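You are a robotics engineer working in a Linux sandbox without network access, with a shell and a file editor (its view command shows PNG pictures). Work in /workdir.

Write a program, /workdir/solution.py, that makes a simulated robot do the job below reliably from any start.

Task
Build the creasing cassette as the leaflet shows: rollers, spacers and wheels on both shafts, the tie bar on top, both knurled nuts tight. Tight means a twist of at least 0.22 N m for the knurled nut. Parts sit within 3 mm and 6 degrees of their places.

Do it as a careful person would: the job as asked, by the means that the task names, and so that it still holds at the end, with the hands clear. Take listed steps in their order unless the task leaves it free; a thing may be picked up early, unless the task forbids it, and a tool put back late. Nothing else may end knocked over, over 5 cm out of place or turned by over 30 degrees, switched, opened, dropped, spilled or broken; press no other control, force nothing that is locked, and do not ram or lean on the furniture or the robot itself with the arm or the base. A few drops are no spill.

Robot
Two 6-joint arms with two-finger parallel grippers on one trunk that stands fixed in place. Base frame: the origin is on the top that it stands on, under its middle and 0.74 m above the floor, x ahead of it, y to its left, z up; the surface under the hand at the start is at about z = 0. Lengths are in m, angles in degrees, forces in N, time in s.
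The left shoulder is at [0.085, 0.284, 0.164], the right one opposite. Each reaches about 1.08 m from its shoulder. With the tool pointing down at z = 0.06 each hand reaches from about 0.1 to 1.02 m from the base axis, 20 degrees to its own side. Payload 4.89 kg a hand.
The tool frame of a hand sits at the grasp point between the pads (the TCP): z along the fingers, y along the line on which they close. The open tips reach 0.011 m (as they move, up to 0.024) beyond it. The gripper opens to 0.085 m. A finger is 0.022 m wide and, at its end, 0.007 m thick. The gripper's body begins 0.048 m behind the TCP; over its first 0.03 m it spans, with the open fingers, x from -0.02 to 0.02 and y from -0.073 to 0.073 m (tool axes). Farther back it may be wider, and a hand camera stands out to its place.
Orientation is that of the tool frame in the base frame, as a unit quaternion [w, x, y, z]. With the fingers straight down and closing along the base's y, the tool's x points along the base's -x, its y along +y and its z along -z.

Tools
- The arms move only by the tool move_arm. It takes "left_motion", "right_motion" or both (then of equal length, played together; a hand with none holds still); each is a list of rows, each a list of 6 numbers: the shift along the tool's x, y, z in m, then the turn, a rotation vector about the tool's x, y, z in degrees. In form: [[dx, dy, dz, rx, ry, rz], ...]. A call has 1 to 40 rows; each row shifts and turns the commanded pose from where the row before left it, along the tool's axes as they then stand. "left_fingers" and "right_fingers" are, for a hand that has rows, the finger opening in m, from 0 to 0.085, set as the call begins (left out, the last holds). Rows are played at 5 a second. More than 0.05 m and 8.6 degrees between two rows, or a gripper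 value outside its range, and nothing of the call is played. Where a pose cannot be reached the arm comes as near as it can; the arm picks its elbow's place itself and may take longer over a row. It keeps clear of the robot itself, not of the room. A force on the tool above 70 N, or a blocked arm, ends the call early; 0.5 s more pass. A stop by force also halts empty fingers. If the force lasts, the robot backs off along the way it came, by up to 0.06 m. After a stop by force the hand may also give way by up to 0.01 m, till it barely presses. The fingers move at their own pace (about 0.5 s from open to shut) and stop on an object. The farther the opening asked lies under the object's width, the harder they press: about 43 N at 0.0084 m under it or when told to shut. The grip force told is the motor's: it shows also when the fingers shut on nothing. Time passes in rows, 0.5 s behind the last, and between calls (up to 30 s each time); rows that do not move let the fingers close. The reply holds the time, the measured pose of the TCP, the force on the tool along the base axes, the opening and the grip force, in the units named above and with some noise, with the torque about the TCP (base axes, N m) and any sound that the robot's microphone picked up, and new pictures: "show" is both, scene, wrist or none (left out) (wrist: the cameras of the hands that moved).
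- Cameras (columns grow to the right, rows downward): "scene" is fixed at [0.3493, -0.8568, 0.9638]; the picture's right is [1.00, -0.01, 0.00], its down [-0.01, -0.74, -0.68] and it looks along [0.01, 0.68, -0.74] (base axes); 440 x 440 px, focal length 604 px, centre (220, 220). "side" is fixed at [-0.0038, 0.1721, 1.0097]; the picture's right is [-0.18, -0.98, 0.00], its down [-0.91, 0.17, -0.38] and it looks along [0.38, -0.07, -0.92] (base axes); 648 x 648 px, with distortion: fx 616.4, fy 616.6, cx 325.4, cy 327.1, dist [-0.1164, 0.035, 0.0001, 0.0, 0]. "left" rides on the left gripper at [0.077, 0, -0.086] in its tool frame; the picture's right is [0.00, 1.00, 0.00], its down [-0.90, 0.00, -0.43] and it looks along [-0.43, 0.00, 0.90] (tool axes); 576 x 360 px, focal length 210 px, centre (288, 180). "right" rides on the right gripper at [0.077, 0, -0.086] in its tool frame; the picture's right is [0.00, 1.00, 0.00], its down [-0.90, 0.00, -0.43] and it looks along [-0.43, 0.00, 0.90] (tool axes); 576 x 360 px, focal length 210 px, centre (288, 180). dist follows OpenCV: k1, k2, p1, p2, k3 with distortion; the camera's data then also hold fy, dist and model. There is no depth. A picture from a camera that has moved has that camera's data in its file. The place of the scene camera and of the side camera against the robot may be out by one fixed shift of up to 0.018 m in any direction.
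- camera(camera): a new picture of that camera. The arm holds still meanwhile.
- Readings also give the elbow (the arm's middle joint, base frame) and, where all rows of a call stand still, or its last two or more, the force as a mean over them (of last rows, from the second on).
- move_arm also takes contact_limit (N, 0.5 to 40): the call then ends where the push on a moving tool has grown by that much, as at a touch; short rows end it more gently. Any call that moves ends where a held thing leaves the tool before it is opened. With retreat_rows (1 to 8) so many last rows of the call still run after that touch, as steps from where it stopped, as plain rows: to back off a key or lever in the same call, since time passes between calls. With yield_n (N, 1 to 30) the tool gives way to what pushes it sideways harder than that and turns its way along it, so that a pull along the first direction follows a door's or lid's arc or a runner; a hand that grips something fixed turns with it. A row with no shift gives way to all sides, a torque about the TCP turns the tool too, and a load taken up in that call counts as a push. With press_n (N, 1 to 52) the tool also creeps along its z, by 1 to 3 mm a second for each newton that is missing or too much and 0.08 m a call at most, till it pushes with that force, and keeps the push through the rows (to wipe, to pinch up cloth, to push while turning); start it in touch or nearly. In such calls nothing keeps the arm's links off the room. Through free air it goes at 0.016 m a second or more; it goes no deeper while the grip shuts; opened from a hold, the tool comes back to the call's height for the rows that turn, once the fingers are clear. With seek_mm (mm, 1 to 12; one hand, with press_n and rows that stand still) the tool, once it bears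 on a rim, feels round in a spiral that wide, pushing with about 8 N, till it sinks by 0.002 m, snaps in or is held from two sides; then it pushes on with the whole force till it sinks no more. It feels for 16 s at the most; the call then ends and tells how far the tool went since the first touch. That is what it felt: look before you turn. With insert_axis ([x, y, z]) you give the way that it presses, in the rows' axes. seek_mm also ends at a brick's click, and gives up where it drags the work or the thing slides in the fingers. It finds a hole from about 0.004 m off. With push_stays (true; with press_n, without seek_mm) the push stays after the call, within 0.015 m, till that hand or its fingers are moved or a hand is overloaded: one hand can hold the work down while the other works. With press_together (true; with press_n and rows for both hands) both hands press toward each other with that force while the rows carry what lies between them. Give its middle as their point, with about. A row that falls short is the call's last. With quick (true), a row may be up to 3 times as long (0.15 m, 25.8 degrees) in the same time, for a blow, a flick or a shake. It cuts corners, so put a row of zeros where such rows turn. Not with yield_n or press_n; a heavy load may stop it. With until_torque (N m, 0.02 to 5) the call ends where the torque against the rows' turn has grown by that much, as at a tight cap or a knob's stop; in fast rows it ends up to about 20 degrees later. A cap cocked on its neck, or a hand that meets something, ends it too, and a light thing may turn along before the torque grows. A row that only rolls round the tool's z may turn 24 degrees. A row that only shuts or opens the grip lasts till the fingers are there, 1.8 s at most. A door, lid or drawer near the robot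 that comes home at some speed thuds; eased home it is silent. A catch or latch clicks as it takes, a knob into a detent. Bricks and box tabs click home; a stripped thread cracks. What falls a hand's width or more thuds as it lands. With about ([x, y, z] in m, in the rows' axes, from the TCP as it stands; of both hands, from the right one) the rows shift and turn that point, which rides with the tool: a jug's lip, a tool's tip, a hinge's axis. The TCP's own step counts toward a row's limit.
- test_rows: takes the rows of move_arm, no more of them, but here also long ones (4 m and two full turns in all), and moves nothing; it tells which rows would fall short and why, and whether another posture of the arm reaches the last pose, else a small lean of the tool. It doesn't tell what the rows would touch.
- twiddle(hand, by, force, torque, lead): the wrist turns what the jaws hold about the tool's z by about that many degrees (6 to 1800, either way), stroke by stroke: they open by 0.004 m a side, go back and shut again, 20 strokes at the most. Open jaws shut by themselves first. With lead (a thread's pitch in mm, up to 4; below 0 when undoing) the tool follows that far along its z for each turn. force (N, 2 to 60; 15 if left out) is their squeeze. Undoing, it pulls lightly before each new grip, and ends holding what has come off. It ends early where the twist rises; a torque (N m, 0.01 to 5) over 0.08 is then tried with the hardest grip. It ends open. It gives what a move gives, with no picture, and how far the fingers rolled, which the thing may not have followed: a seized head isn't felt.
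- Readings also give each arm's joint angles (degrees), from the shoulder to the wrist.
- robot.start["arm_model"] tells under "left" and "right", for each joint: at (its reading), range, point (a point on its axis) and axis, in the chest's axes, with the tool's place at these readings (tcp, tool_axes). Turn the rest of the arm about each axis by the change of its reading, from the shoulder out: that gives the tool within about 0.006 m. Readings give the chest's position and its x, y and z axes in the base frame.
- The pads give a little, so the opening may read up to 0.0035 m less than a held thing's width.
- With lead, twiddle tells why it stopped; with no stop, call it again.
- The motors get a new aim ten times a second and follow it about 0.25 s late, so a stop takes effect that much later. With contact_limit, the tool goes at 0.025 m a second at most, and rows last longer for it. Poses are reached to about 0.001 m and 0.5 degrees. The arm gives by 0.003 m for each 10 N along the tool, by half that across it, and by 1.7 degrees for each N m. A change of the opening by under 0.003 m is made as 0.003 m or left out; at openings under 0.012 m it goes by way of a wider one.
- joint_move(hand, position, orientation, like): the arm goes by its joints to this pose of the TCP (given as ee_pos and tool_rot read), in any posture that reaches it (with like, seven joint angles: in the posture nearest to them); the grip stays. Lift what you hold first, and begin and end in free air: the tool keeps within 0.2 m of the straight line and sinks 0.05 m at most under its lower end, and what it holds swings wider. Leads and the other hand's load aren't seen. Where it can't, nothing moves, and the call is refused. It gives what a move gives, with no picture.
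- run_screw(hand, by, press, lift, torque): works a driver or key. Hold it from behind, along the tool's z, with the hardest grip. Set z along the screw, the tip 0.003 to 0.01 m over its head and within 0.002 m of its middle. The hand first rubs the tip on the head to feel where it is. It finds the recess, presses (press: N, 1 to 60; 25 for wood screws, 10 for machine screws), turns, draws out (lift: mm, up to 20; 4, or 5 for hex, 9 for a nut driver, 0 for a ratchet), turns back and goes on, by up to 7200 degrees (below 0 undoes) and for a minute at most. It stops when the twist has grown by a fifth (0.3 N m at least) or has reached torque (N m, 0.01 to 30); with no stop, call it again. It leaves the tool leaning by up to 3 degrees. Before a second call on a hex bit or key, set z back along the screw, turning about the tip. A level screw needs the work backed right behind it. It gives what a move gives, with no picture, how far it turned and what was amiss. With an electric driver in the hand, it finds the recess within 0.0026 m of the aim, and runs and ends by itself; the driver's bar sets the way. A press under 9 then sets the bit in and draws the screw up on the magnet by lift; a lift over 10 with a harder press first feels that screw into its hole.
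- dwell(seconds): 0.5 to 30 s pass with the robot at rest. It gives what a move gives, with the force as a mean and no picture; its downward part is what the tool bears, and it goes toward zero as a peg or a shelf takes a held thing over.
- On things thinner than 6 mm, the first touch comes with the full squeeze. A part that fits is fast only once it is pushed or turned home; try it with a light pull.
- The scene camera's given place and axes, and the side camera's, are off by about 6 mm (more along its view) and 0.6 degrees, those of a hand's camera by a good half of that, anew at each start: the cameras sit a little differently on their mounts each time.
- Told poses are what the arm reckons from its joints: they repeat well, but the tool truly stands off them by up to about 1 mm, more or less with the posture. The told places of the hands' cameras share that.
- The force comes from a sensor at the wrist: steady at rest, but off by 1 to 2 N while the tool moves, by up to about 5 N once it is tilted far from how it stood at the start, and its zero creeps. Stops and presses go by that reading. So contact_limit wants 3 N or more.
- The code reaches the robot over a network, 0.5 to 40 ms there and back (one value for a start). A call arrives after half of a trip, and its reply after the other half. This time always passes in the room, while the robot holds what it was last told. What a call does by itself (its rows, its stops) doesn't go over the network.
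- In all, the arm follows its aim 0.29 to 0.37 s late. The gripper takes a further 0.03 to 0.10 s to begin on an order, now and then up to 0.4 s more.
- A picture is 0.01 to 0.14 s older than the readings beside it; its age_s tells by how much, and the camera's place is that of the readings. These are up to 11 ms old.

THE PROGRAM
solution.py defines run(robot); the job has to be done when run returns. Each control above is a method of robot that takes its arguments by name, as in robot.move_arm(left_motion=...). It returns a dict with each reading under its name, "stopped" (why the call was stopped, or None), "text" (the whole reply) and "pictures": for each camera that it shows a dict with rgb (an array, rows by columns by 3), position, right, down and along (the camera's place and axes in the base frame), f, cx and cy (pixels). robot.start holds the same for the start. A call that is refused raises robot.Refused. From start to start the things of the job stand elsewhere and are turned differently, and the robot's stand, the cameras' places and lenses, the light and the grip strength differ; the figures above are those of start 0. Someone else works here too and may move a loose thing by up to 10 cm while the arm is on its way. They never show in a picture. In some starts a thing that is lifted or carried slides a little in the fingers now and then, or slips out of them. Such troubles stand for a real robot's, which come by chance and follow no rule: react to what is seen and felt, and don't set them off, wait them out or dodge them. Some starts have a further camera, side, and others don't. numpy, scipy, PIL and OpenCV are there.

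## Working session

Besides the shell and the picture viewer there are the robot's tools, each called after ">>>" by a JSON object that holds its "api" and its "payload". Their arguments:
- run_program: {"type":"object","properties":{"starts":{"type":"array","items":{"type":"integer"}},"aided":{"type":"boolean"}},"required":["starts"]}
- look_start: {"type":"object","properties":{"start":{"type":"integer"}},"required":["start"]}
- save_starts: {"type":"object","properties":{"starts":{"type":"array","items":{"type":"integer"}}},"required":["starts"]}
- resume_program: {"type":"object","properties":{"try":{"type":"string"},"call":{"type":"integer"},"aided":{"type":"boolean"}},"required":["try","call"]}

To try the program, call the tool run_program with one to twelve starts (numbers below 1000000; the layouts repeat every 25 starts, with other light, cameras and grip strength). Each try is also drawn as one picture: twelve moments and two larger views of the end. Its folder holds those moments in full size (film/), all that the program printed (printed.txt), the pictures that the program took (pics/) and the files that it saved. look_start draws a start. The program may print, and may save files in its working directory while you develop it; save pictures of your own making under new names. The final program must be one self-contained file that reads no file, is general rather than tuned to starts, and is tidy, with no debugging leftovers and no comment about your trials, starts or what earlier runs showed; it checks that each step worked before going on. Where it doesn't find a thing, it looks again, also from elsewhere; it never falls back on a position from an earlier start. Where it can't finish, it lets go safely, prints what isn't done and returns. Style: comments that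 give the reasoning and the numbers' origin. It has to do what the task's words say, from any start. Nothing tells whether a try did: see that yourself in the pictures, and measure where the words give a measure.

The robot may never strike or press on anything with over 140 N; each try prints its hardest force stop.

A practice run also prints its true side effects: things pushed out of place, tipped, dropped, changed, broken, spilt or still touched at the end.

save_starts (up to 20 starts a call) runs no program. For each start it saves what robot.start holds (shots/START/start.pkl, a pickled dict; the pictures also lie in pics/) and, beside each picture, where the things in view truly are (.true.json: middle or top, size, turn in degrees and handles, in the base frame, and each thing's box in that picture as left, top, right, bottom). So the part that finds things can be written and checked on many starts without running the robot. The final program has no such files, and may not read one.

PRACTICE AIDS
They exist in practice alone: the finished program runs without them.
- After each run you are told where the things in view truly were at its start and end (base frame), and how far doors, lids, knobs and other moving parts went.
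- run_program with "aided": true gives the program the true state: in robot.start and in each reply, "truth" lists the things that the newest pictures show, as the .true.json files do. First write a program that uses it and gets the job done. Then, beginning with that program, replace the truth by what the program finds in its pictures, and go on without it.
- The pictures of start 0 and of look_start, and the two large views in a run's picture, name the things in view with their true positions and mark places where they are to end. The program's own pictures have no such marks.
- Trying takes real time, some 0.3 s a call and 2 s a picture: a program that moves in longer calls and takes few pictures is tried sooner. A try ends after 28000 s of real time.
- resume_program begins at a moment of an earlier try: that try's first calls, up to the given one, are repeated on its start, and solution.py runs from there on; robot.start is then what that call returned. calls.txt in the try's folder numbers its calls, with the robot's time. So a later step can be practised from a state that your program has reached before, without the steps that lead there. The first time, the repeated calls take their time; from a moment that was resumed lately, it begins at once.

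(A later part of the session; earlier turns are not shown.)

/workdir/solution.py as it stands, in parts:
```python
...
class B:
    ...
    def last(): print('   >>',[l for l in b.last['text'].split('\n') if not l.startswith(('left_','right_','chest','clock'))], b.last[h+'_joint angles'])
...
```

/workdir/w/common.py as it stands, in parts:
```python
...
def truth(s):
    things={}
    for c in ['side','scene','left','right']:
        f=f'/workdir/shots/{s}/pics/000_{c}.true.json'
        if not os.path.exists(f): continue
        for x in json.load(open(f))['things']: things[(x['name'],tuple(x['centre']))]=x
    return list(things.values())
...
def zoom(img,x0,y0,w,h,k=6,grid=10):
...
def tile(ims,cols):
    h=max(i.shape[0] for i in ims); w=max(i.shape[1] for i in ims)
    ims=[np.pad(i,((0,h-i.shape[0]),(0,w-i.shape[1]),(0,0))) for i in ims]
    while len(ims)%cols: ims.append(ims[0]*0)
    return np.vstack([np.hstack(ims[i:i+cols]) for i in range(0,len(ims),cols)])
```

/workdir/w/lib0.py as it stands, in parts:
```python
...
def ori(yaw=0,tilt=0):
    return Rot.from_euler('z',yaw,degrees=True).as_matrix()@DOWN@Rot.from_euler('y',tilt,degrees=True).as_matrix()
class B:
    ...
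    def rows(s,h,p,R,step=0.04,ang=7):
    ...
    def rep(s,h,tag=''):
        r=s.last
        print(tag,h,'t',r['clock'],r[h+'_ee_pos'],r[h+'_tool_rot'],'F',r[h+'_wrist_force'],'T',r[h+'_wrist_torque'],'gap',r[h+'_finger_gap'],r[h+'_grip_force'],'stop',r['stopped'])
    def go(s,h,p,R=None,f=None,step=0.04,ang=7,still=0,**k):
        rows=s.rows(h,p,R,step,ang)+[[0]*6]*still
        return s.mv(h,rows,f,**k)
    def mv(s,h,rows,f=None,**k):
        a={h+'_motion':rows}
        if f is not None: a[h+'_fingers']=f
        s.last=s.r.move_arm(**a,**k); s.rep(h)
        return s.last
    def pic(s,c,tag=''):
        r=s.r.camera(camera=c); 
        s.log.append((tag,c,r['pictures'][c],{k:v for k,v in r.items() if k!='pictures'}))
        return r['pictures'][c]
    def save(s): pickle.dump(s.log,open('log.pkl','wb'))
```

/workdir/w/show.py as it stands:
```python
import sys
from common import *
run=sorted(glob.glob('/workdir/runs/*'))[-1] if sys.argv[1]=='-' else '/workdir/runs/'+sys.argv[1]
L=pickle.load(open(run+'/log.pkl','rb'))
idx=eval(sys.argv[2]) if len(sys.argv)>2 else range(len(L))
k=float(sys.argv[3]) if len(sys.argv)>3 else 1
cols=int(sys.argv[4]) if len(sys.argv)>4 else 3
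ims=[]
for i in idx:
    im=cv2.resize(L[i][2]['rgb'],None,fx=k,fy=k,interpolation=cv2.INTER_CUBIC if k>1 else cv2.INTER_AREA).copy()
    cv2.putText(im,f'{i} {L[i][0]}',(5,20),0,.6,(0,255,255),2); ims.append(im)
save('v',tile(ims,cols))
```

View /workdir/w/v.png

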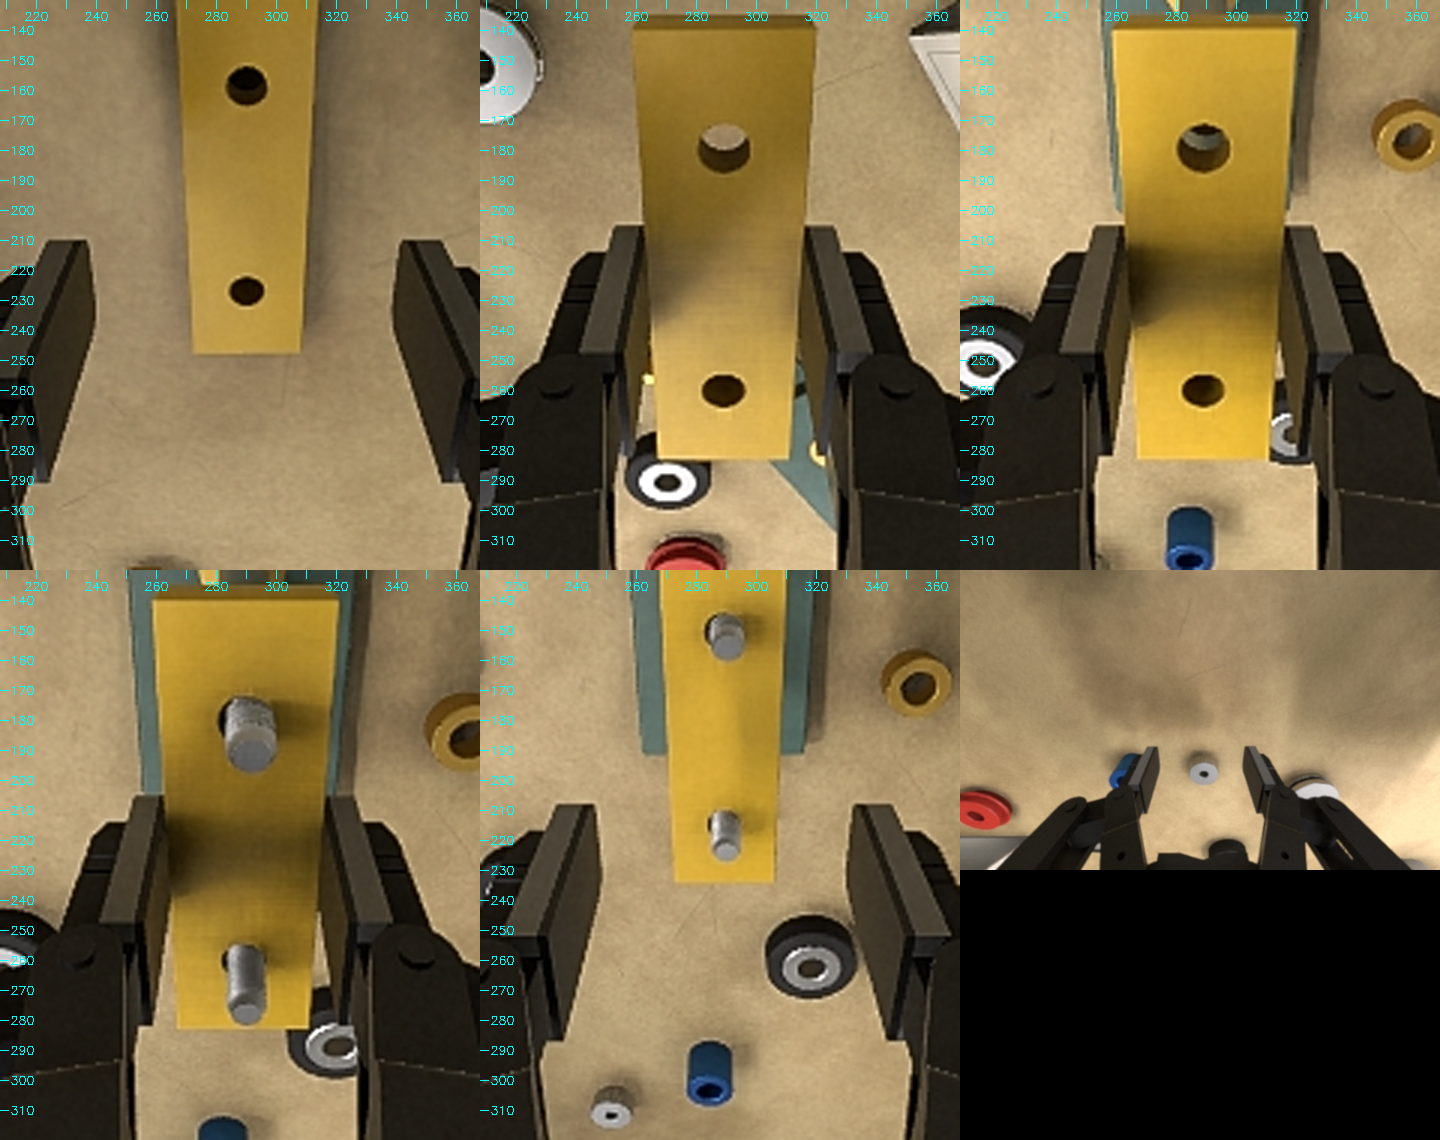

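```bash
cd /workdir; sed -n 15,24p runs/008_start0/calls.txt; cat >> w/lib0.py <<'E'
    def last_(s,h): print('   >>',[l for l in s.last['text'].split('\n') if not l.startswith(('left_','right_','chest','clock'))], s.last[h+'_joint angles'])
E
cat > w/e5.py <<'E'
def run(robot):
    b=B(robot)
    h='right'
    b.go(h,[0.292,-0.165,0.06],ori(90)); b.pic(h,'nut')
    b.go(h,[0.292,-0.165,0.027],ori(90),still=1)
    b.mv(h,[[0]*6]*3,f=0.02)
    b.go(h,[0.292,-0.165,0.19],ori(90)); b.pic(h,'nut held')
    b.go(h,[0.375,0.0613,0.19],ori(90),still=2)
    b.go(h,[0.375,0.0613,0.179],ori(90),still=2); b.pic(h,'nut over')
    b.mv(h,[[0]*6]*3,press_n=8,seek_mm=3); b.last_(h); b.pic(h,'nut on')
    for i in range(4):
        b.last=robot.twiddle(hand=h,by=1800,lead=1.25,torque=0.3); b.rep(h); b.last_(h); b.pic(h,'tw'); print(list(b.last))
    b.save()
E
cat w/lib0.py w/e5.py > solution.py
```

```text
15 34.8 s move_arm
16 35.9 s move_arm
17 35.9 s camera
18 39.2 s move_arm
19 42.5 s move_arm
20 44.0 s move_arm
21 44.0 s camera
22 45.1 s move_arm
23 46.6 s move_arm
24 48.3 s move_arm
```

>>> {"api": "resume_program", "payload": {"try": "008_start0", "call": 20}}

```text
start 0: the program ran to its end; ended at 228 s after 19 calls; force stops 0; side effects: none; picture: runs/009_start0/film.png
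truly, at the start (base frame, m): rubber pull roller middle [0.427, -0.125, 0.009], turned -93.0 degrees; long spacer middle [0.237, 0.238, 0.013], turned -78.0 degrees; ribbed creasing wheel middle [0.545, -0.166, 0.008], turned -48.0 degrees; short spacer middle [0.466, 0.05, 0.007], turned 143.0 degrees; grooved creasing wheel middle [0.363, 0.409, 0.008], turned -9.0 degrees; rubber pull roller middle [0.278, 0.152, 0.009], turned -30.0 degrees; rubber pull roller middle [0.263, -0.073, 0.009], turned -46.0 degrees; long spacer middle [0.367, -0.224, 0.013], turned -97.0 degrees; grooved creasing wheel middle [0.183, -0.186, 0.008], turned 104.0 degrees; short spacer middle [0.325, 0.23, 0.007], turned 179.0 degrees; ribbed creasing wheel middle [0.229, 0.065, 0.008], turned 178.0 degrees; rubber pull roller middle [0.275, 0.421, 0.009], turned -24.0 degrees; tie bar middle [0.454, 0.357, 0.005], turned -124.0 degrees; knurled nut middle [0.138, 0.075, 0.008], turned -158.0 degrees; knurled nut middle [0.299, -0.265, 0.008], turned -113.0 degrees; leaflet middle [0.618, 0.104, 0.133], turned -90.0 degrees
truly, at the end (base frame, m): rubber pull roller middle [0.427, -0.125, 0.009], turned -93.0 degrees; long spacer middle [0.237, 0.238, 0.013], turned -78.0 degrees; ribbed creasing wheel middle [0.545, -0.166, 0.008], turned -48.0 degrees; short spacer middle [0.466, 0.05, 0.007], turned 143.0 degrees; grooved creasing wheel middle [0.363, 0.409, 0.008], turned -9.0 degrees; rubber pull roller middle [0.278, 0.152, 0.009], turned -30.0 degrees; rubber pull roller middle [0.263, -0.073, 0.009], turned -46.0 degrees; long spacer middle [0.367, -0.224, 0.013], turned -97.0 degrees; grooved creasing wheel middle [0.183, -0.186, 0.008], turned 104.0 degrees; short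 spacer middle [0.325, 0.23, 0.007], turned 179.0 degrees; ribbed creasing wheel middle [0.229, 0.065, 0.008], turned 178.0 degrees; rubber pull roller middle [0.275, 0.421, 0.009], turned -24.0 degrees; tie bar middle [0.374, 0.089, 0.13], turned -90.0 degrees; knurled nut middle [0.138, 0.075, 0.008], turned -158.0 degrees; knurled nut middle [0.375, 0.061, 0.143], turned -113.0 degrees; leaflet middle [0.618, 0.104, 0.133], turned -90.0 degrees
ft_joint angles', 'left_elbow', 'right_ee_pos', 'right_tool_rot', 'right_wrist_force', 'right_mean force', 'right_wrist_torque', 'right_finger_gap', 'right_grip_force', 'right_joint angles', 'right_elbow', 'chest position', 'chest axes', 'fingers rolled', 'strokes', 'pictures']
 right t 191.4 [0.3747, 0.0611, 0.1625] [-0.001, 0.823, 0.568, 0.007] F [0.4, -0.3, -0.7] T [0.04, 0.08, 0.0] gap 0.0423 0.1 stop None
   >> ['fingers rolled: 900.0', 'strokes: 6'] [43.3, 14.1, 0.0, 102.0, 116.9, 90.0, 154.0]
['stopped', 'text', 'clock', 'left_ee_pos', 'left_tool_rot', 'left_wrist_force', 'left_mean force', 'left_wrist_torque', 'left_finger_gap', 'left_grip_force', 'left_joint angles', 'left_elbow', 'right_ee_pos', 'right_tool_rot', 'right_wrist_force', 'right_mean force', 'right_wrist_torque', 'right_finger_gap', 'right_grip_force', 'right_joint angles', 'right_elbow', 'chest position', 'chest axes', 'fingers rolled', 'strokes', 'pictures']
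 right t 216.1 [0.3748, 0.0615, 0.1616] [0.006, 0.325, 0.946, 0.002] F [-0.1, -0.2, -0.4] T [0.02, -0.02, 0.0] gap 0.0423 0.2 stop the twist at the wrist rose to the torque asked for
   >> ['fingers rolled: 127.0', 'strokes: 3', 'stopped: the twist at the wrist rose to the torque asked for'] [43.6, 14.4, 0.0, 101.7, 116.7, 90.5, 81.5]
['stopped', 'text', 'clock', 'left_ee_pos', 'left_tool_rot', 'left_wrist_force', 'left_mean force', 'left_wrist_torque', 'left_finger_gap', 'left_grip_force', 'left_joint angles', 'left_elbow', 'right_ee_pos', 'right_tool_rot', 'right_wrist_force', 'right_mean force', 'right_wrist_torque', 'right_finger_gap', 'right_grip_force', 'right_joint angles', 'right_elbow', 'chest position', 'chest axes', 'fingers rolled', 'strokes', 'pictures']
 right t 227.5 [0.375, 0.0616, 0.1616] [0.005, 0.331, 0.943, -0.001] F [0.7, 0.3, -0.1] T [-0.04, 0.12, -0.01] gap 0.0423 0.1 stop the twist at the wrist rose to the torque asked for
   >> ['fingers rolled: 0.0', 'strokes: 2', 'stopped: the twist at the wrist rose to the torque asked for'] [43.6, 14.6, 0.0, 101.5, 116.2, 90.6, 82.3]
['stopped', 'text', 'clock', 'left_ee_pos', 'left_tool_rot', 'left_wrist_force', 'left_mean force', 'left_wrist_torque', 'left_finger_gap', 'left_grip_force', 'left_joint angles', 'left_elbow', 'right_ee_pos', 'right_tool_rot', 'right_wrist_force', 'right_mean force', 'right_wrist_torque', 'right_finger_gap', 'right_grip_force', 'right_joint angles', 'right_elbow', 'chest position', 'chest axes', 'fingers rolled', 'strokes', 'pictures']
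```

```bash
cd /workdir; grep -v "^\['stopped" runs/009_start0/printed.txt | cut -c1-260 | head -14; cd w;  python3 -c "
from common import *
L=pickle.load(open('../runs/009_start0/log.pkl','rb'))
save('v',tile([zoom(L[i][2]['rgb'],218,150,140,130,3) for i in range(8)],4))
"
```

```text
 right t 45.3 [0.2921, -0.1649, 0.0593] [0.001, 0.707, -0.707, 0.001] F [0.7, 0.3, 0.0] T [-0.03, 0.1, 0.0] gap 0.06 0.1 stop None
 right t 46.5 [0.2926, -0.1647, 0.0275] [0.0, 0.707, -0.707, 0.0] F [0.2, -0.1, 0.1] T [0.03, 0.05, 0.0] gap 0.06 0.0 stop None
 right t 48.6 [0.2925, -0.1648, 0.0276] [0.0, 0.707, -0.707, 0.0] F [0.2, 0.1, 0.0] T [-0.02, 0.06, 0.0] gap 0.0284 37.6 stop None
 right t 50.3 [0.2911, -0.1649, 0.1901] [0.0, 0.707, -0.707, 0.0] F [0.8, 0.1, -0.6] T [-0.01, 0.12, -0.02] gap 0.0284 38.2 stop None
 right t 52.8 [0.3759, 0.0605, 0.1898] [0.0, 0.707, -0.707, 0.0] F [0.4, 0.1, -0.7] T [-0.01, 0.06, 0.0] gap 0.0284 37.5 stop None
 right t 54.1 [0.375, 0.0615, 0.1792] [0.0, 0.707, -0.707, 0.0] F [0.4, 0.0, -0.2] T [0.01, 0.08, 0.02] gap 0.0284 37.9 stop None
 right t 60.7 [0.375, 0.0609, 0.1703] [0.007, -0.703, 0.711, 0.007] F [0.0, 0.0, 1.1] T [0.01, 0.05, -0.01] gap 0.0281 37.7 stop stopped in row 3 (right hand): it sank and bears again, or is held from two sides; the commanded pose is now the measured one
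   >> ["right joints allow a turn about the tool's z of: [220.0, -120.0]", 'the right tool went since the first touch: [0.0, -0.0004, -0.0001]', 'stopped in row 3 (right hand): it sank and bears again, or is held from two sides; the commanded pose is now the m
 right t 128.1 [0.3749, 0.0613, 0.166] [-0.006, 0.822, 0.569, 0.005] F [0.4, 0.3, -0.1] T [-0.04, 0.07, -0.01] gap 0.042 0.1 stop None
   >> ['fingers rolled: 1100.0', 'strokes: 7'] [43.1, 13.9, 0.0, 101.7, 116.4, 89.5, 153.7]
 right t 191.4 [0.3747, 0.0611, 0.1625] [-0.001, 0.823, 0.568, 0.007] F [0.4, -0.3, -0.7] T [0.04, 0.08, 0.0] gap 0.0423 0.1 stop None
   >> ['fingers rolled: 900.0', 'strokes: 6'] [43.3, 14.1, 0.0, 102.0, 116.9, 90.0, 154.0]
 right t 216.1 [0.3748, 0.0615, 0.1616] [0.006, 0.325, 0.946, 0.002] F [-0.1, -0.2, -0.4] T [0.02, -0.02, 0.0] gap 0.0423 0.2 stop the twist at the wrist rose to the torque asked for
   >> ['fingers rolled: 127.0', 'strokes: 3', 'stopped: the twist at the wrist rose to the torque asked for'] [43.6, 14.4, 0.0, 101.7, 116.7, 90.5, 81.5]
```

View /workdir/w/v.png

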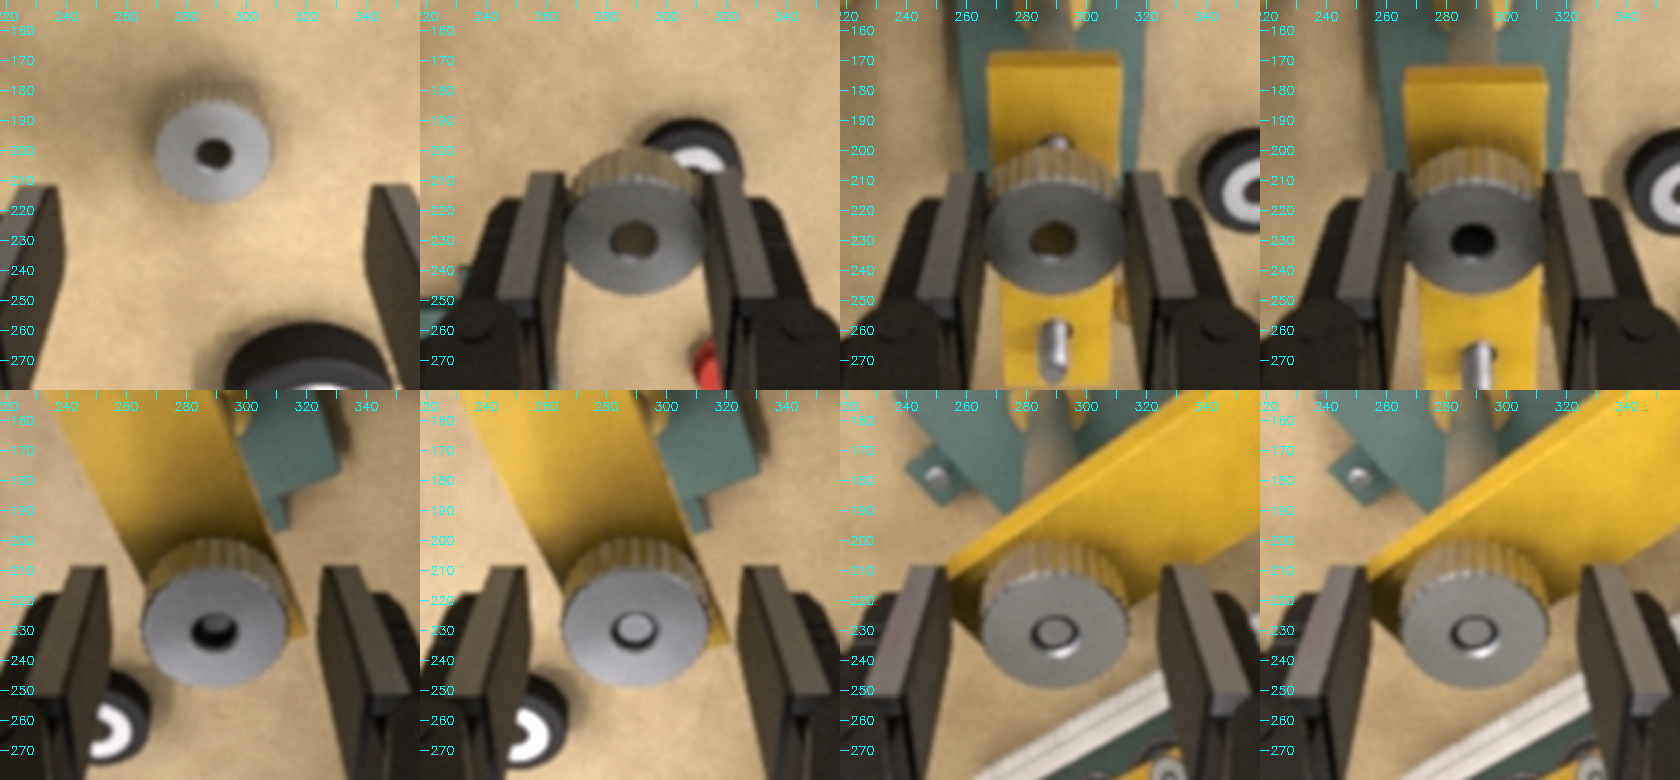

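```bash
cd /workdir; tail -9 runs/009_start0/calls.txt; cat > w/e5.py <<'E'
def run(robot):
    b=B(robot)
    h='right'
    def turn(d,n):
        for i in range(n):
            b.last=robot.move_arm(right_motion=[[0,0,0,0,0,d]]+[[0]*6]*2); r=b.last
            print(d,r['right_joint angles'][6],r['right_wrist_torque'][2],end=' | ')
        print()
    b.mv(h,[[0]*6]*3,f=0.015)
    turn(1,25)
    b.mv(h,[[0]*6]*3,f=0.04)
    b.mv(h,[[0]*6]*3,f=0.015)
    turn(-1,20)
    b.mv(h,[[0]*6]*3,f=0.04)
    for t in (0.3,0.4,0.5,0.7,1.0,1.5):
        b.last=robot.twiddle(hand=h,by=360,lead=1.5,torque=t); b.rep(h,t); b.last_(h)
E
cat w/lib0.py w/e5.py > solution.py
```

```text
31 60.8 s camera
32 128.1 s twiddle
33 128.1 s camera
34 191.4 s twiddle
35 191.4 s camera
36 216.1 s twiddle
37 216.1 s camera
38 227.5 s twiddle
39 227.6 s camera
```

>>> {"api": "resume_program", "payload": {"try": "009_start0", "call": 36}}

```text
start 0: the program ran to its end; ended at 459 s after 55 calls; force stops 0; side effects: none; picture: runs/010_start0/film.png
truly, at the start (base frame, m): rubber pull roller middle [0.427, -0.125, 0.009], turned -93.0 degrees; long spacer middle [0.237, 0.238, 0.013], turned -78.0 degrees; ribbed creasing wheel middle [0.545, -0.166, 0.008], turned -48.0 degrees; short spacer middle [0.466, 0.05, 0.007], turned 143.0 degrees; grooved creasing wheel middle [0.363, 0.409, 0.008], turned -9.0 degrees; rubber pull roller middle [0.278, 0.152, 0.009], turned -30.0 degrees; rubber pull roller middle [0.263, -0.073, 0.009], turned -46.0 degrees; long spacer middle [0.367, -0.224, 0.013], turned -97.0 degrees; grooved creasing wheel middle [0.183, -0.186, 0.008], turned 104.0 degrees; short spacer middle [0.325, 0.23, 0.007], turned 179.0 degrees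; ribbed creasing wheel middle [0.229, 0.065, 0.008], turned 178.0 degrees; rubber pull roller middle [0.275, 0.421, 0.009], turned -24.0 degrees; tie bar middle [0.454, 0.357, 0.005], turned -124.0 degrees; knurled nut middle [0.138, 0.075, 0.008], turned -158.0 degrees; knurled nut middle [0.299, -0.265, 0.008], turned -113.0 degrees; leaflet middle [0.618, 0.104, 0.133], turned -90.0 degrees
truly, at the end (base frame, m): rubber pull roller middle [0.427, -0.125, 0.009], turned -93.0 degrees; long spacer middle [0.237, 0.238, 0.013], turned -78.0 degrees; ribbed creasing wheel middle [0.545, -0.166, 0.008], turned -48.0 degrees; short spacer middle [0.466, 0.05, 0.007], turned 143.0 degrees; grooved creasing wheel middle [0.363, 0.409, 0.008], turned -9.0 degrees; rubber pull roller middle [0.278, 0.152, 0.009], turned -30.0 degrees; rubber pull roller middle [0.263, -0.073, 0.009], turned -46.0 degrees; long spacer middle [0.367, -0.224, 0.013], turned -97.0 degrees; grooved creasing wheel middle [0.183, -0.186, 0.008], turned 104.0 degrees; short spacer middle [0.325, 0.23, 0.007], turned 179.0 degrees; ribbed creasing wheel middle [0.229, 0.065, 0.008], turned 178.0 degrees; rubber pull roller middle [0.275, 0.421, 0.009], turned -24.0 degrees; tie bar middle [0.375, 0.089, 0.13], turned -90.0 degrees; knurled nut middle [0.138, 0.075, 0.008], turned -158.0 degrees; knurled nut middle [0.375, 0.061, 0.143], turned -136.0 degrees; leaflet middle [0.618, 0.104, 0.133], turned -90.0 degrees
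-0.01] gap 0.0396 0.0 stop None
 right t 255.0 [0.3747, 0.0615, 0.1619] [0.002, 0.526, 0.851, 0.004] F [1.9, 1.3, 0.0] T [-0.02, 0.11, -0.03] gap 0.0288 42.8 stop None
-1 106.5 -0.41 | -1 105.5 -0.41 | -1 104.4 -0.39 | -1 103.4 -0.29 | -1 102.5 -0.37 | -1 101.4 -0.29 | -1 100.2 -0.3 | -1 98.9 -0.23 | -1 98.2 -0.28 | -1 97.1 -0.31 | -1 96.2 -0.26 | -1 94.9 -0.28 | -1 94.3 -0.3 | -1 92.9 -0.16 | -1 91.9 -0.19 | -1 91.0 -0.19 | -1 90.1 -0.22 | -1 88.8 -0.18 | -1 88.0 -0.07 | -1 86.9 -0.04 | 
 right t 282.6 [0.375, 0.0614, 0.1615] [0.007, 0.369, 0.929, 0.002] F [0.8, 0.1, -0.5] T [-0.02, 0.12, -0.01] gap 0.0404 0.0 stop None
0.3 right t 294.9 [0.375, 0.0615, 0.1614] [0.004, 0.367, 0.93, 0.0] F [0.5, 0.7, -0.3] T [-0.1, 0.09, -0.01] gap 0.0423 0.0 stop the twist at the wrist rose to the torque asked for
   >> ['fingers rolled: 0.0', 'strokes: 2', 'stopped: the twist at the wrist rose to the torque asked for'] [43.5, 14.6, 0.0, 101.5, 116.3, 90.4, 86.5]
0.4 right t 306.6 [0.375, 0.0616, 0.1614] [0.003, 0.366, 0.931, -0.001] F [0.9, 0.1, -0.1] T [-0.02, 0.15, -0.02] gap 0.0423 0.0 stop the twist at the wrist rose to the torque asked for
   >> ['fingers rolled: 0.0', 'strokes: 2', 'stopped: the twist at the wrist rose to the torque asked for'] [43.5, 14.6, 0.0, 101.4, 116.1, 90.4, 86.4]
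0.5 right t 321.2 [0.3749, 0.0619, 0.1611] [0.003, 0.605, 0.796, -0.002] F [0.8, 0.4, -0.5] T [-0.05, 0.13, -0.02] gap 0.0423 0.1 stop the twist at the wrist rose to the torque asked for
   >> ['fingers rolled: 26.0', 'strokes: 2', 'stopped: the twist at the wrist rose to the torque asked for'] [43.5, 14.8, 0.0, 101.1, 115.7, 90.4, 118.1]
0.7 right t 361.9 [0.3742, 0.0615, 0.1597] [0.001, 0.109, 0.994, -0.001] F [0.9, 0.6, -0.5] T [-0.07, 0.13, 0.0] gap 0.0432 0.1 stop None
   >> ['fingers rolled: 360.0', 'strokes: 5'] [43.5, 14.7, 0.0, 101.5, 116.1, 90.2, 56.0]
1.0 right t 410.7 [0.3751, 0.0614, 0.1588] [0.0, -0.332, 0.943, 0.0] F [0.3, 0.4, -0.2] T [-0.07, 0.06, -0.01] gap 0.0423 0.0 stop it turns too hard, or the strokes slip, at about 0.96 N m
   >> ['fingers rolled: 290.0', 'strokes: 6', 'stopped: it turns too hard, or the strokes slip, at about 0.96 N m'] [43.3, 14.8, 0.0, 101.6, 116.3, 90.0, 4.5]
1.5 right t 459.1 [0.3795, 0.0867, 0.1597] [-0.001, 0.783, 0.622, -0.001] F [0.9, 0.5, 0.4] T [-0.05, 0.11, 0.0] gap 0.0 35.0 stop the grip shut on nothing
   >> ['fingers rolled: 349.0', 'strokes: 5', 'stopped: the grip shut on nothing'] [44.8, 17.7, 0.0, 97.5, 115.2, 89.9, 147.9]
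```

```bash
cd /workdir; head -4 runs/010_start0/printed.txt | cut -c1-700; ls w runs
```

```text
 right t 217.6 [0.375, 0.0616, 0.1618] [0.006, 0.325, 0.946, 0.001] F [-1.6, -0.9, 1.2] T [0.12, -0.21, -0.02] gap 0.0281 43.0 stop None
1 82.0 0.26 | 1 82.8 0.34 | 1 84.0 0.38 | 1 84.9 0.4 | 1 85.8 0.53 | 1 86.6 0.5 | 1 87.8 0.43 | 1 88.8 0.51 | 1 89.8 0.5 | 1 91.1 0.44 | 1 92.0 0.39 | 1 92.8 0.36 | 1 93.8 0.43 | 1 94.8 0.29 | 1 96.0 0.34 | 1 96.9 0.38 | 1 98.1 0.36 | 1 99.2 0.28 | 1 100.1 0.25 | 1 101.2 0.27 | 1 102.0 0.29 | 1 103.4 0.25 | 1 104.5 0.05 | 1 105.2 0.19 | 1 106.3 0.18 | 
 right t 253.5 [0.3746, 0.0615, 0.1621] [0.003, 0.526, 0.851, 0.004] F [0.6, 0.2, -0.5] T [-0.04, 0.1, -0.01] gap 0.0396 0.0 stop None
 right t 255.0 [0.3747, 0.0615, 0.1619] [0.002, 0.526, 0.851, 0.004] F [1.9, 1.3, 0.0] T [-0.02, 0.11, -0.03] gap 0.0288 42.8 stop None
runs:
003_start4
004_start0
005_start0
006_start0
007_start0
008_start0
009_start0
010_start0

w:
common.py
dist.png
dist.py
e1.py
e2.py
e3.py
e4.py
e5.py
leaf.py
leaf0.png
leaf1.png
leaf12.png
leaf2.png
lib0.py
show.py
side_0.png
side_12.png
side_18.png
side_24.png
side_6.png
v.png
v2.png
```

```bash
cd /workdir; cat > w/e6.py <<'E'
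def run(robot):
    b=B(robot)
    def test(h,pts):
        keep=b.last; rows=[]
        for p,R in pts:
            rows+=b.rows(h,p,R,step=1,ang=170)
            q=Rot.from_matrix(R).as_quat()
            b.last={**b.last,h+'_ee_pos':p,h+'_tool_rot':[q[3],*q[:3]]}
        b.last=keep
        return robot.test_rows(**{h+'_motion':rows})
    b.go('left',[0.33,0.58,0.30],ori(45)); b.last_('left'); print(b.last['left_elbow'])
    b.go('right',[0.30,0.0,0.22],ori(0))
    first=True
    for x,y in [(0.018,0.27),(0.045,0.27),(0.075,0.315),(0.12,0.265),(0.15,0.30),(0.083,0.0),(0.11,-0.01),(0.08,-0.13),(0.08,-0.185),(0.117,-0.29),(0.245,-0.36),(0.17,0.38),(0.6,0.3)]:
        out=''
        for yaw in (-90,-45,0,45,90,135,180):
            r=test('right',[([0.3,0,0.22],ori(yaw/2)),([x,y,0.2],ori(yaw)),([x,y,0.025],ori(yaw))])
            if first or (yaw==0 and x<0.09): print({k:v for k,v in r.items()}); first=False
            out+=f' {yaw}:{r["text"][:40]!r}'
        print(x,y,out)
    b.pic('scene'); b.pic('side'); b.save()
E
cat w/lib0.py w/e6.py > solution.py
```

```text
(no output)
```

>>> {"api": "run_program", "payload": {"starts": [11]}}

```text
start 11: the program ran to its end; ended at 5 s after 95 calls; force stops 0; side effects: none; picture: runs/011_start11/film.png
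truly, at the start (base frame, m): rubber pull roller middle [0.401, -0.048, 0.009], turned 91.0 degrees; long spacer middle [0.266, 0.288, 0.013], turned 2.0 degrees; ribbed creasing wheel middle [0.448, -0.161, 0.008], turned 10.0 degrees; short spacer middle [0.219, -0.235, 0.007], turned 17.0 degrees; grooved creasing wheel middle [0.173, 0.152, 0.008], turned -86.0 degrees; rubber pull roller middle [0.462, 0.451, 0.009], turned -32.0 degrees; rubber pull roller middle [0.206, 0.049, 0.009], turned 69.0 degrees; long spacer middle [0.462, 0.177, 0.013], turned 81.0 degrees; grooved creasing wheel middle [0.262, -0.349, 0.008], turned 86.0 degrees; short spacer middle [0.22, 0.384, 0.007], turned 42.0 degrees; ribbed creasing wheel middle [0.338, 0.249, 0.008], turned -43.0 degrees; rubber pull roller middle [0.3, 0.383, 0.009], turned 98.0 degrees; tie bar middle [0.018, 0.253, 0.005], turned 60.0 degrees; knurled nut middle [0.398, -0.3, 0.008], turned 6.0 degrees; knurled nut middle [0.493, 0.014, 0.008], turned -158.0 degrees; chalk tub middle [0.63, 0.57, 0.038], turned -79.0 degrees
truly, at the end (base frame, m): rubber pull roller middle [0.401, -0.048, 0.009], turned 91.0 degrees; long spacer middle [0.266, 0.288, 0.013], turned 2.0 degrees; ribbed creasing wheel middle [0.448, -0.161, 0.008], turned 10.0 degrees; short spacer middle [0.219, -0.235, 0.007], turned 17.0 degrees; grooved creasing wheel middle [0.173, 0.152, 0.008], turned -86.0 degrees; rubber pull roller middle [0.462, 0.451, 0.009], turned -32.0 degrees; rubber pull roller middle [0.206, 0.049, 0.009], turned 69.0 degrees; long spacer middle [0.462, 0.177, 0.013], turned 81.0 degrees; grooved creasing wheel middle [0.262, -0.349, 0.008], turned 86.0 degrees; short spacer middle [0.22, 0.384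, 0.007], turned 42.0 degrees; ribbed creasing wheel middle [0.338, 0.249, 0.008], turned -43.0 degrees; rubber pull roller middle [0.3, 0.383, 0.009], turned 98.0 degrees; tie bar middle [0.018, 0.253, 0.005], turned 60.0 degrees; knurled nut middle [0.398, -0.3, 0.008], turned 6.0 degrees; knurled nut middle [0.493, 0.014, 0.008], turned -158.0 degrees; varnish tin middle [0.36, 0.61, 0.028], turned -103.0 degrees
ext': 'every row is in reach', 'every row is in reach': '', 'pictures': {}}
0.08 -0.13  -90:'every row is in reach' -45:'every row is in reach' 0:'every row is in reach' 45:'every row is in reach' 90:'every row is in reach' 135:'every row is in reach' 180:'every row is in reach'
{'stopped': None, 'text': "right hand would fall short: row 3 (row 3: the arm would meet the robot's body; short by 0.021 m and 0.0 degrees; no clear posture reaches the last pose from here; it does with the tool turned by [-15.0, 0.0, 0.0] degrees about the base axes)", 'right hand would fall short': "row 3 (row 3: the arm would meet the robot's body; short by 0.021 m and 0.0 degrees; no clear posture reaches the last pose from here; it does with the tool turned by [-15.0, 0.0, 0.0] degrees about the base axes)", 'pictures': {}}
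0.08 -0.185  -90:'right hand would fall short: row 3 (row ' -45:'right hand would fall short: row 3 (row ' 0:'right hand would fall short: row 3 (row ' 45:'right hand would fall short: row 3 (row ' 90:'right hand would fall short: row 3 (row ' 135:'right hand would fall short: row 3 (row ' 180:'right hand would fall short: row 3 (row '
0.117 -0.29  -90:'right hand would fall short: row 2, 3 (r' -45:'right hand would fall short: row 2, 3 (r' 0:'right hand would fall short: row 2, 3 (r' 45:'right hand would fall short: row 2, 3 (r' 90:'right hand would fall short: row 2, 3 (r' 135:'right hand would fall short: row 2, 3 (r' 180:'right hand would fall short: row 2, 3 (r'
0.245 -0.36  -90:'right hand would fall short: row 3 (row ' -45:'right hand would fall short: row 3 (row ' 0:'right hand would fall short: row 3 (row ' 45:'right hand would fall short: row 3 (row ' 90:'right hand would fall short: row 3 (row ' 135:'right hand would fall short: row 3 (row ' 180:'right hand would fall short: row 2, 3 (r'
0.17 0.38  -90:'right hand would fall short: row 2, 3 (r' -45:'right hand would fall short: row 2, 3 (r' 0:'right hand would fall short: row 2, 3 (r' 45:'right hand would fall short: row 2, 3 (r' 90:'right hand would fall short: row 2, 3 (r' 135:'right hand would fall short: row 2, 3 (r' 180:'right hand would fall short: row 2, 3 (r'
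0.6 0.3  -90:'right hand would fall short: row 2, 3 (r' -45:'right hand would fall short: row 2, 3 (r' 0:'right hand would fall short: row 2, 3 (r' 45:'right hand would fall short: row 2, 3 (r' 90:'right hand would fall short: row 2, 3 (r' 135:'right hand would fall short: row 2, 3 (r' 180:'right hand would fall short: row 2, 3 (r'
```

```bash
cd /workdir; sed -e "s/'every row is in reach'/OK/g" -e "s/right hand would fall short: //g" runs/011_start11/printed.txt | cut -c1-330; cd w; python3 show.py - "range(2)" 1.0 2
```

```text
 left t 2.1 [0.3297, 0.5805, 0.2999] [0.001, -0.383, 0.924, -0.001] F [0.1, 0.0, 0.1] T [0.0, 0.03, 0.01] gap 0.0853 0.0 stop None
   >> ["left joints allow a turn about the tool's z of: [160.0, -180.0]"] [-56.1, -29.4, 0.0, 118.2, 88.9, 89.9, -11.0]
[-0.051, 0.2428, 0.5339]
 right t 4.2 [0.2999, -0.0, 0.2201] [0.001, 0.001, 1.0, -0.001] F [-0.1, 0.2, 0.0] T [-0.03, 0.0, 0.0] gap 0.0853 0.0 stop None
{'stopped': None, 'text': 'row 2, 3 (row 2: the arm would meet the other arm; short by 0.24 m and 27.0 degrees; no clear posture reaches the last pose from here; it does with the tool turned by [15.0, 0.0, 0.0] degrees about the base axes)', 'right hand would fall short': 'row 2, 3 (row 2: the arm would meet the other arm; short
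{'stopped': None, 'text': 'row 2, 3 (row 2: the arm would meet the other arm; short by 0.24 m and 0.0 degrees; no clear posture reaches the last pose from here; it does with the tool turned by [21.0, -21.0, 0.0] degrees about the base axes)', 'right hand would fall short': 'row 2, 3 (row 2: the arm would meet the other arm; shor
0.018 0.27  -90:'row 2, 3 (r' -45:'row 2, 3 (r' 0:'row 2, 3 (r' 45:'row 2, 3 (r' 90:'row 2, 3 (r' 135:'row 2, 3 (r' 180:'row 2, 3 (r'
{'stopped': None, 'text': 'row 2, 3 (row 2: the arm would meet the other arm; short by 0.218 m and 0.0 degrees; no clear posture reaches the last pose from here)', 'right hand would fall short': 'row 2, 3 (row 2: the arm would meet the other arm; short by 0.218 m and 0.0 degrees; no clear posture reaches the last pose from here)
0.045 0.27  -90:'row 2, 3 (r' -45:'row 2, 3 (r' 0:'row 2, 3 (r' 45:'row 2, 3 (r' 90:'row 2, 3 (r' 135:'row 2, 3 (r' 180:'row 2, 3 (r'
{'stopped': None, 'text': 'row 2, 3 (row 2: the arm would meet the other arm; short by 0.223 m and 0.0 degrees; no clear posture reaches the last pose from here)', 'right hand would fall short': 'row 2, 3 (row 2: the arm would meet the other arm; short by 0.223 m and 0.0 degrees; no clear posture reaches the last pose from here)
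0.075 0.315  -90:'row 2, 3 (r' -45:'row 2, 3 (r' 0:'row 2, 3 (r' 45:'row 2, 3 (r' 90:'row 2, 3 (r' 135:'row 2, 3 (r' 180:'row 2, 3 (r'
0.12 0.265  -90:'row 2, 3 (r' -45:'row 2, 3 (r' 0:'row 2, 3 (r' 45:'row 2, 3 (r' 90:'row 2, 3 (r' 135:'row 2, 3 (r' 180:'row 2, 3 (r'
0.15 0.3  -90:'row 2, 3 (r' -45:'row 2, 3 (r' 0:'row 2, 3 (r' 45:'row 2, 3 (r' 90:'row 2, 3 (r' 135:'row 2, 3 (r' 180:'row 2, 3 (r'
{'stopped': None, 'text': "row 3 (row 3: the arm would meet the robot's body; short by 0.111 m and 0.0 degrees; no clear posture reaches the last pose from here; it does with the tool turned by [0.0, 15.0, 0.0] degrees about the base axes)", 'right hand would fall short': "row 3 (row 3: the arm would meet the robot's body; short
0.083 0.0  -90:'row 3 (row ' -45:'row 3 (row ' 0:'row 3 (row ' 45:'row 3 (row ' 90:'row 3 (row ' 135:'row 3 (row ' 180:OK
0.11 -0.01  -90:'row 3 (row ' -45:OK 0:OK 45:OK 90:'row 3 (row ' 135:OK 180:OK
{'stopped': None, 'text': OK, OK: '', 'pictures': {}}
0.08 -0.13  -90:OK -45:OK 0:OK 45:OK 90:OK 135:OK 180:OK
{'stopped': None, 'text': "row 3 (row 3: the arm would meet the robot's body; short by 0.021 m and 0.0 degrees; no clear posture reaches the last pose from here; it does with the tool turned by [-15.0, 0.0, 0.0] degrees about the base axes)", 'right hand would fall short': "row 3 (row 3: the arm would meet the robot's body; shor
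0.08 -0.185  -90:'row 3 (row ' -45:'row 3 (row ' 0:'row 3 (row ' 45:'row 3 (row ' 90:'row 3 (row ' 135:'row 3 (row ' 180:'row 3 (row '
0.117 -0.29  -90:'row 2, 3 (r' -45:'row 2, 3 (r' 0:'row 2, 3 (r' 45:'row 2, 3 (r' 90:'row 2, 3 (r' 135:'row 2, 3 (r' 180:'row 2, 3 (r'
0.245 -0.36  -90:'row 3 (row ' -45:'row 3 (row ' 0:'row 3 (row ' 45:'row 3 (row ' 90:'row 3 (row ' 135:'row 3 (row ' 180:'row 2, 3 (r'
0.17 0.38  -90:'row 2, 3 (r' -45:'row 2, 3 (r' 0:'row 2, 3 (r' 45:'row 2, 3 (r' 90:'row 2, 3 (r' 135:'row 2, 3 (r' 180:'row 2, 3 (r'
0.6 0.3  -90:'row 2, 3 (r' -45:'row 2, 3 (r' 0:'row 2, 3 (r' 45:'row 2, 3 (r' 90:'row 2, 3 (r' 135:'row 2, 3 (r' 180:'row 2, 3 (r'
```

View /workdir/w/v.png

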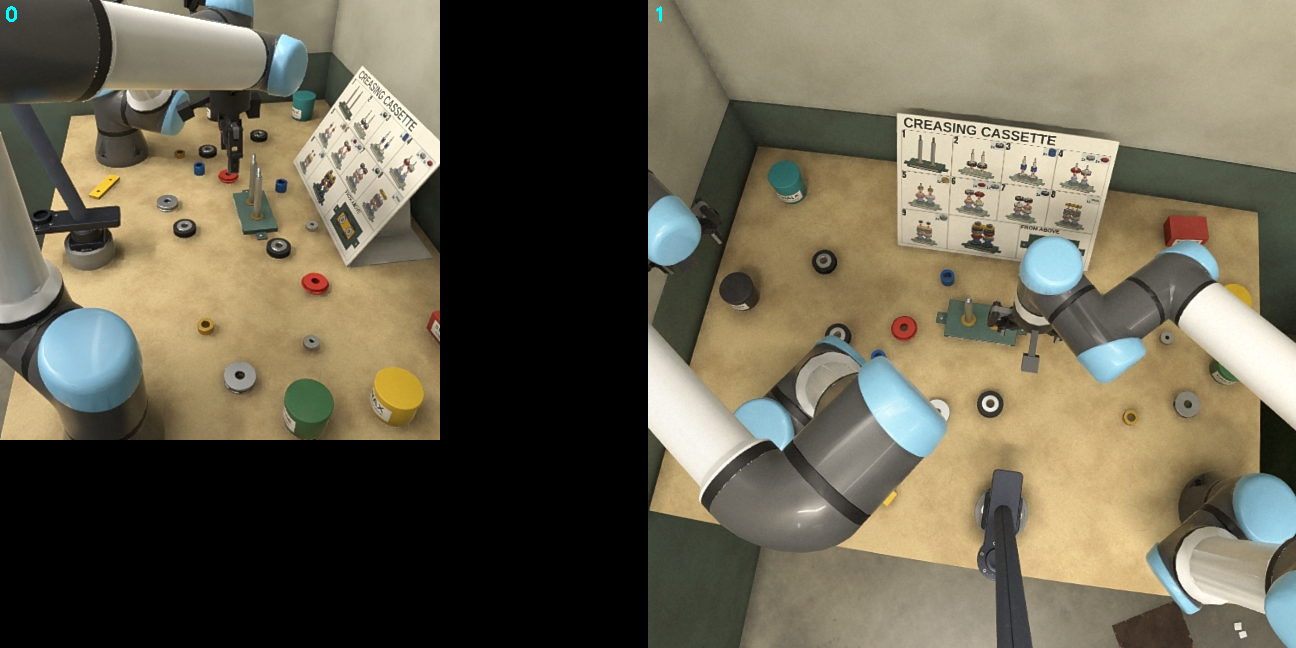

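```bash
cd /workdir/w; python3 -c "
from common import *
names=['rubber pull roller','long spacer','ribbed creasing wheel','short spacer','grooved creasing wheel','tie bar','knurled nut']
for s in range(25):
    T=[t for t in truth(s) if t['name'] in names]
    for t in T:
        x,y,_=t['centre']; dl=np.hypot(x-.06,y-.42); dr=np.hypot(x-.06,y+.42); dm=np.hypot(x-0.03,y)
        if min(dl,dr)<0.255 or dm<0.125: print(s,t['name'][:12],x,y,'L%.3f R%.3f M%.3f'%(dl,dr,dm), t['yaw'] if t['name']=='tie bar' else '')
print('close pairs')
for s in range(25):
    T=[t for t in truth(s) if t['name'] in names]
    for i,a in enumerate(T):
        for b in T[:i]:
            d=np.hypot(*(np.array(a['centre'])-b['centre'])[:2])
            g=d-a['size'][1]/2-b['size'][1]/2
            if g<0.028: print(s,a['name'][:8],b['name'][:8],round(g,3),end='; ')
"
```

```text
0 long spacer 0.237 0.238 L0.254 R0.681 M0.315 
0 rubber pull  0.275 0.421 L0.215 R0.868 M0.487 
1 short spacer 0.124 -0.232 L0.655 R0.199 M0.250 
1 long spacer 0.139 0.216 L0.219 R0.641 M0.242 
1 grooved crea 0.228 -0.239 L0.680 R0.247 M0.310 
1 tie bar 0.214 0.32 L0.184 R0.756 M0.369 -179.0
2 rubber pull  0.191 -0.263 L0.695 R0.204 M0.308 
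2 long spacer 0.308 0.367 L0.254 R0.825 M0.460 
3 grooved crea 0.216 0.268 L0.218 R0.705 M0.326 
3 rubber pull  0.265 0.416 L0.205 R0.861 M0.478 
3 knurled nut 0.121 -0.311 L0.734 R0.125 M0.324 
4 rubber pull  0.236 -0.25 L0.693 R0.245 M0.324 
4 long spacer 0.083 -0.205 L0.625 R0.216 M0.212 
4 ribbed creas 0.154 0.283 L0.166 R0.709 M0.309 
5 long spacer 0.245 0.375 L0.190 R0.816 M0.432 
5 long spacer 0.255 -0.276 L0.723 R0.242 M0.356 
6 rubber pull  0.213 0.298 L0.196 R0.734 M0.350 
6 ribbed creas 0.272 0.422 L0.212 R0.868 M0.486 
7 rubber pull  0.214 0.342 L0.173 R0.777 M0.388 
7 tie bar 0.165 0.19 L0.253 R0.619 M0.233 162.0
8 rubber pull  0.189 -0.294 L0.726 R0.180 M0.334 
8 long spacer 0.186 0.308 L0.169 R0.739 M0.345 
8 grooved crea 0.077 0.299 L0.122 R0.719 M0.303 
8 short spacer 0.267 0.296 L0.241 R0.745 M0.379 
9 long spacer 0.264 0.504 L0.221 R0.946 M0.556 
9 rubber pull  0.222 0.42 L0.162 R0.855 M0.462 
9 rubber pull  0.206 -0.255 L0.691 R0.220 M0.310 
9 grooved crea 0.084 -0.203 L0.623 R0.218 M0.210 
10 long spacer 0.174 0.227 L0.224 R0.657 M0.269 
10 ribbed creas 0.168 -0.244 L0.673 R0.206 M0.280 
10 short spacer 0.198 0.383 L0.143 R0.815 M0.418 
11 long spacer 0.266 0.288 L0.245 R0.737 M0.372 
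11 short spacer 0.219 -0.235 L0.674 R0.244 M0.302 
11 grooved crea 0.262 -0.349 L0.795 R0.214 M0.419 
11 short spacer 0.22 0.384 L0.164 R0.820 M0.428 
11 rubber pull  0.3 0.383 L0.243 R0.838 M0.469 
11 tie bar 0.018 0.253 L0.172 R0.674 M0.253 60.0
12 grooved crea 0.235 0.444 L0.177 R0.882 M0.489 
12 rubber pull  0.184 0.298 L0.174 R0.729 M0.335 
12 grooved crea 0.18 -0.203 L0.634 R0.248 M0.252 
13 ribbed creas 0.153 0.019 L0.412 R0.449 M0.124 
14 rubber pull  0.139 -0.243 L0.668 R0.194 M0.266 
14 grooved crea 0.045 0.255 L0.166 R0.675 M0.255 
14 rubber pull  0.237 0.352 L0.190 R0.792 M0.408 
15 long spacer 0.273 0.307 L0.241 R0.758 M0.392 
15 rubber pull  0.118 -0.032 L0.456 R0.392 M0.094 
15 tie bar 0.197 0.367 L0.147 R0.799 M0.403 -114.0
16 long spacer 0.283 0.326 L0.242 R0.779 M0.413 
16 grooved crea 0.123 -0.078 L0.502 R0.348 M0.121 
16 ribbed creas 0.202 0.274 L0.204 R0.708 M0.324 
16 rubber pull  0.244 0.392 L0.186 R0.833 M0.447 
16 knurled nut 0.25 -0.38 L0.822 R0.194 M0.439 
17 long spacer 0.087 -0.015 L0.436 R0.406 M0.059 
17 grooved crea 0.229 -0.269 L0.709 R0.227 M0.335 
18 long spacer 0.169 0.218 L0.230 R0.647 M0.259 
18 rubber pull  0.191 -0.262 L0.694 R0.205 M0.308 
18 grooved crea 0.124 -0.032 L0.457 R0.393 M0.099 
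19 short spacer 0.225 0.304 L0.202 R0.743 M0.361 
19 ribbed creas 0.282 0.376 L0.226 R0.826 M0.453 
19 tie bar 0.126 0.248 L0.184 R0.671 M0.266 177.0
20 grooved crea 0.224 -0.233 L0.673 R0.249 M0.303 
20 rubber pull  0.049 0.254 L0.166 R0.674 M0.255 
21 rubber pull  0.19 -0.282 L0.714 R0.190 M0.324 
21 grooved crea 0.309 0.368 L0.254 R0.826 M0.462 
21 rubber pull  0.177 0.366 L0.129 R0.795 M0.394 
22 long spacer 0.158 0.258 L0.189 R0.685 M0.288 
22 short spacer 0.293 0.472 L0.239 R0.922 M0.540 
23 long spacer 0.241 0.547 L0.221 R0.984 M0.586 
24 long spacer 0.31 0.424 L0.250 R0.880 M0.508 
24 short spacer 0.209 0.348 L0.165 R0.782 M0.391 
24 ribbed creas 0.214 0.23 L0.245 R0.668 M0.295 
close pairs
7 knurled  ribbed c 0.026; 16 grooved  long spa 0.028; 20 knurled  long spa 0.026; 23 knurled  ribbed c 0.027; 24 knurled  short sp 0.024; 
```

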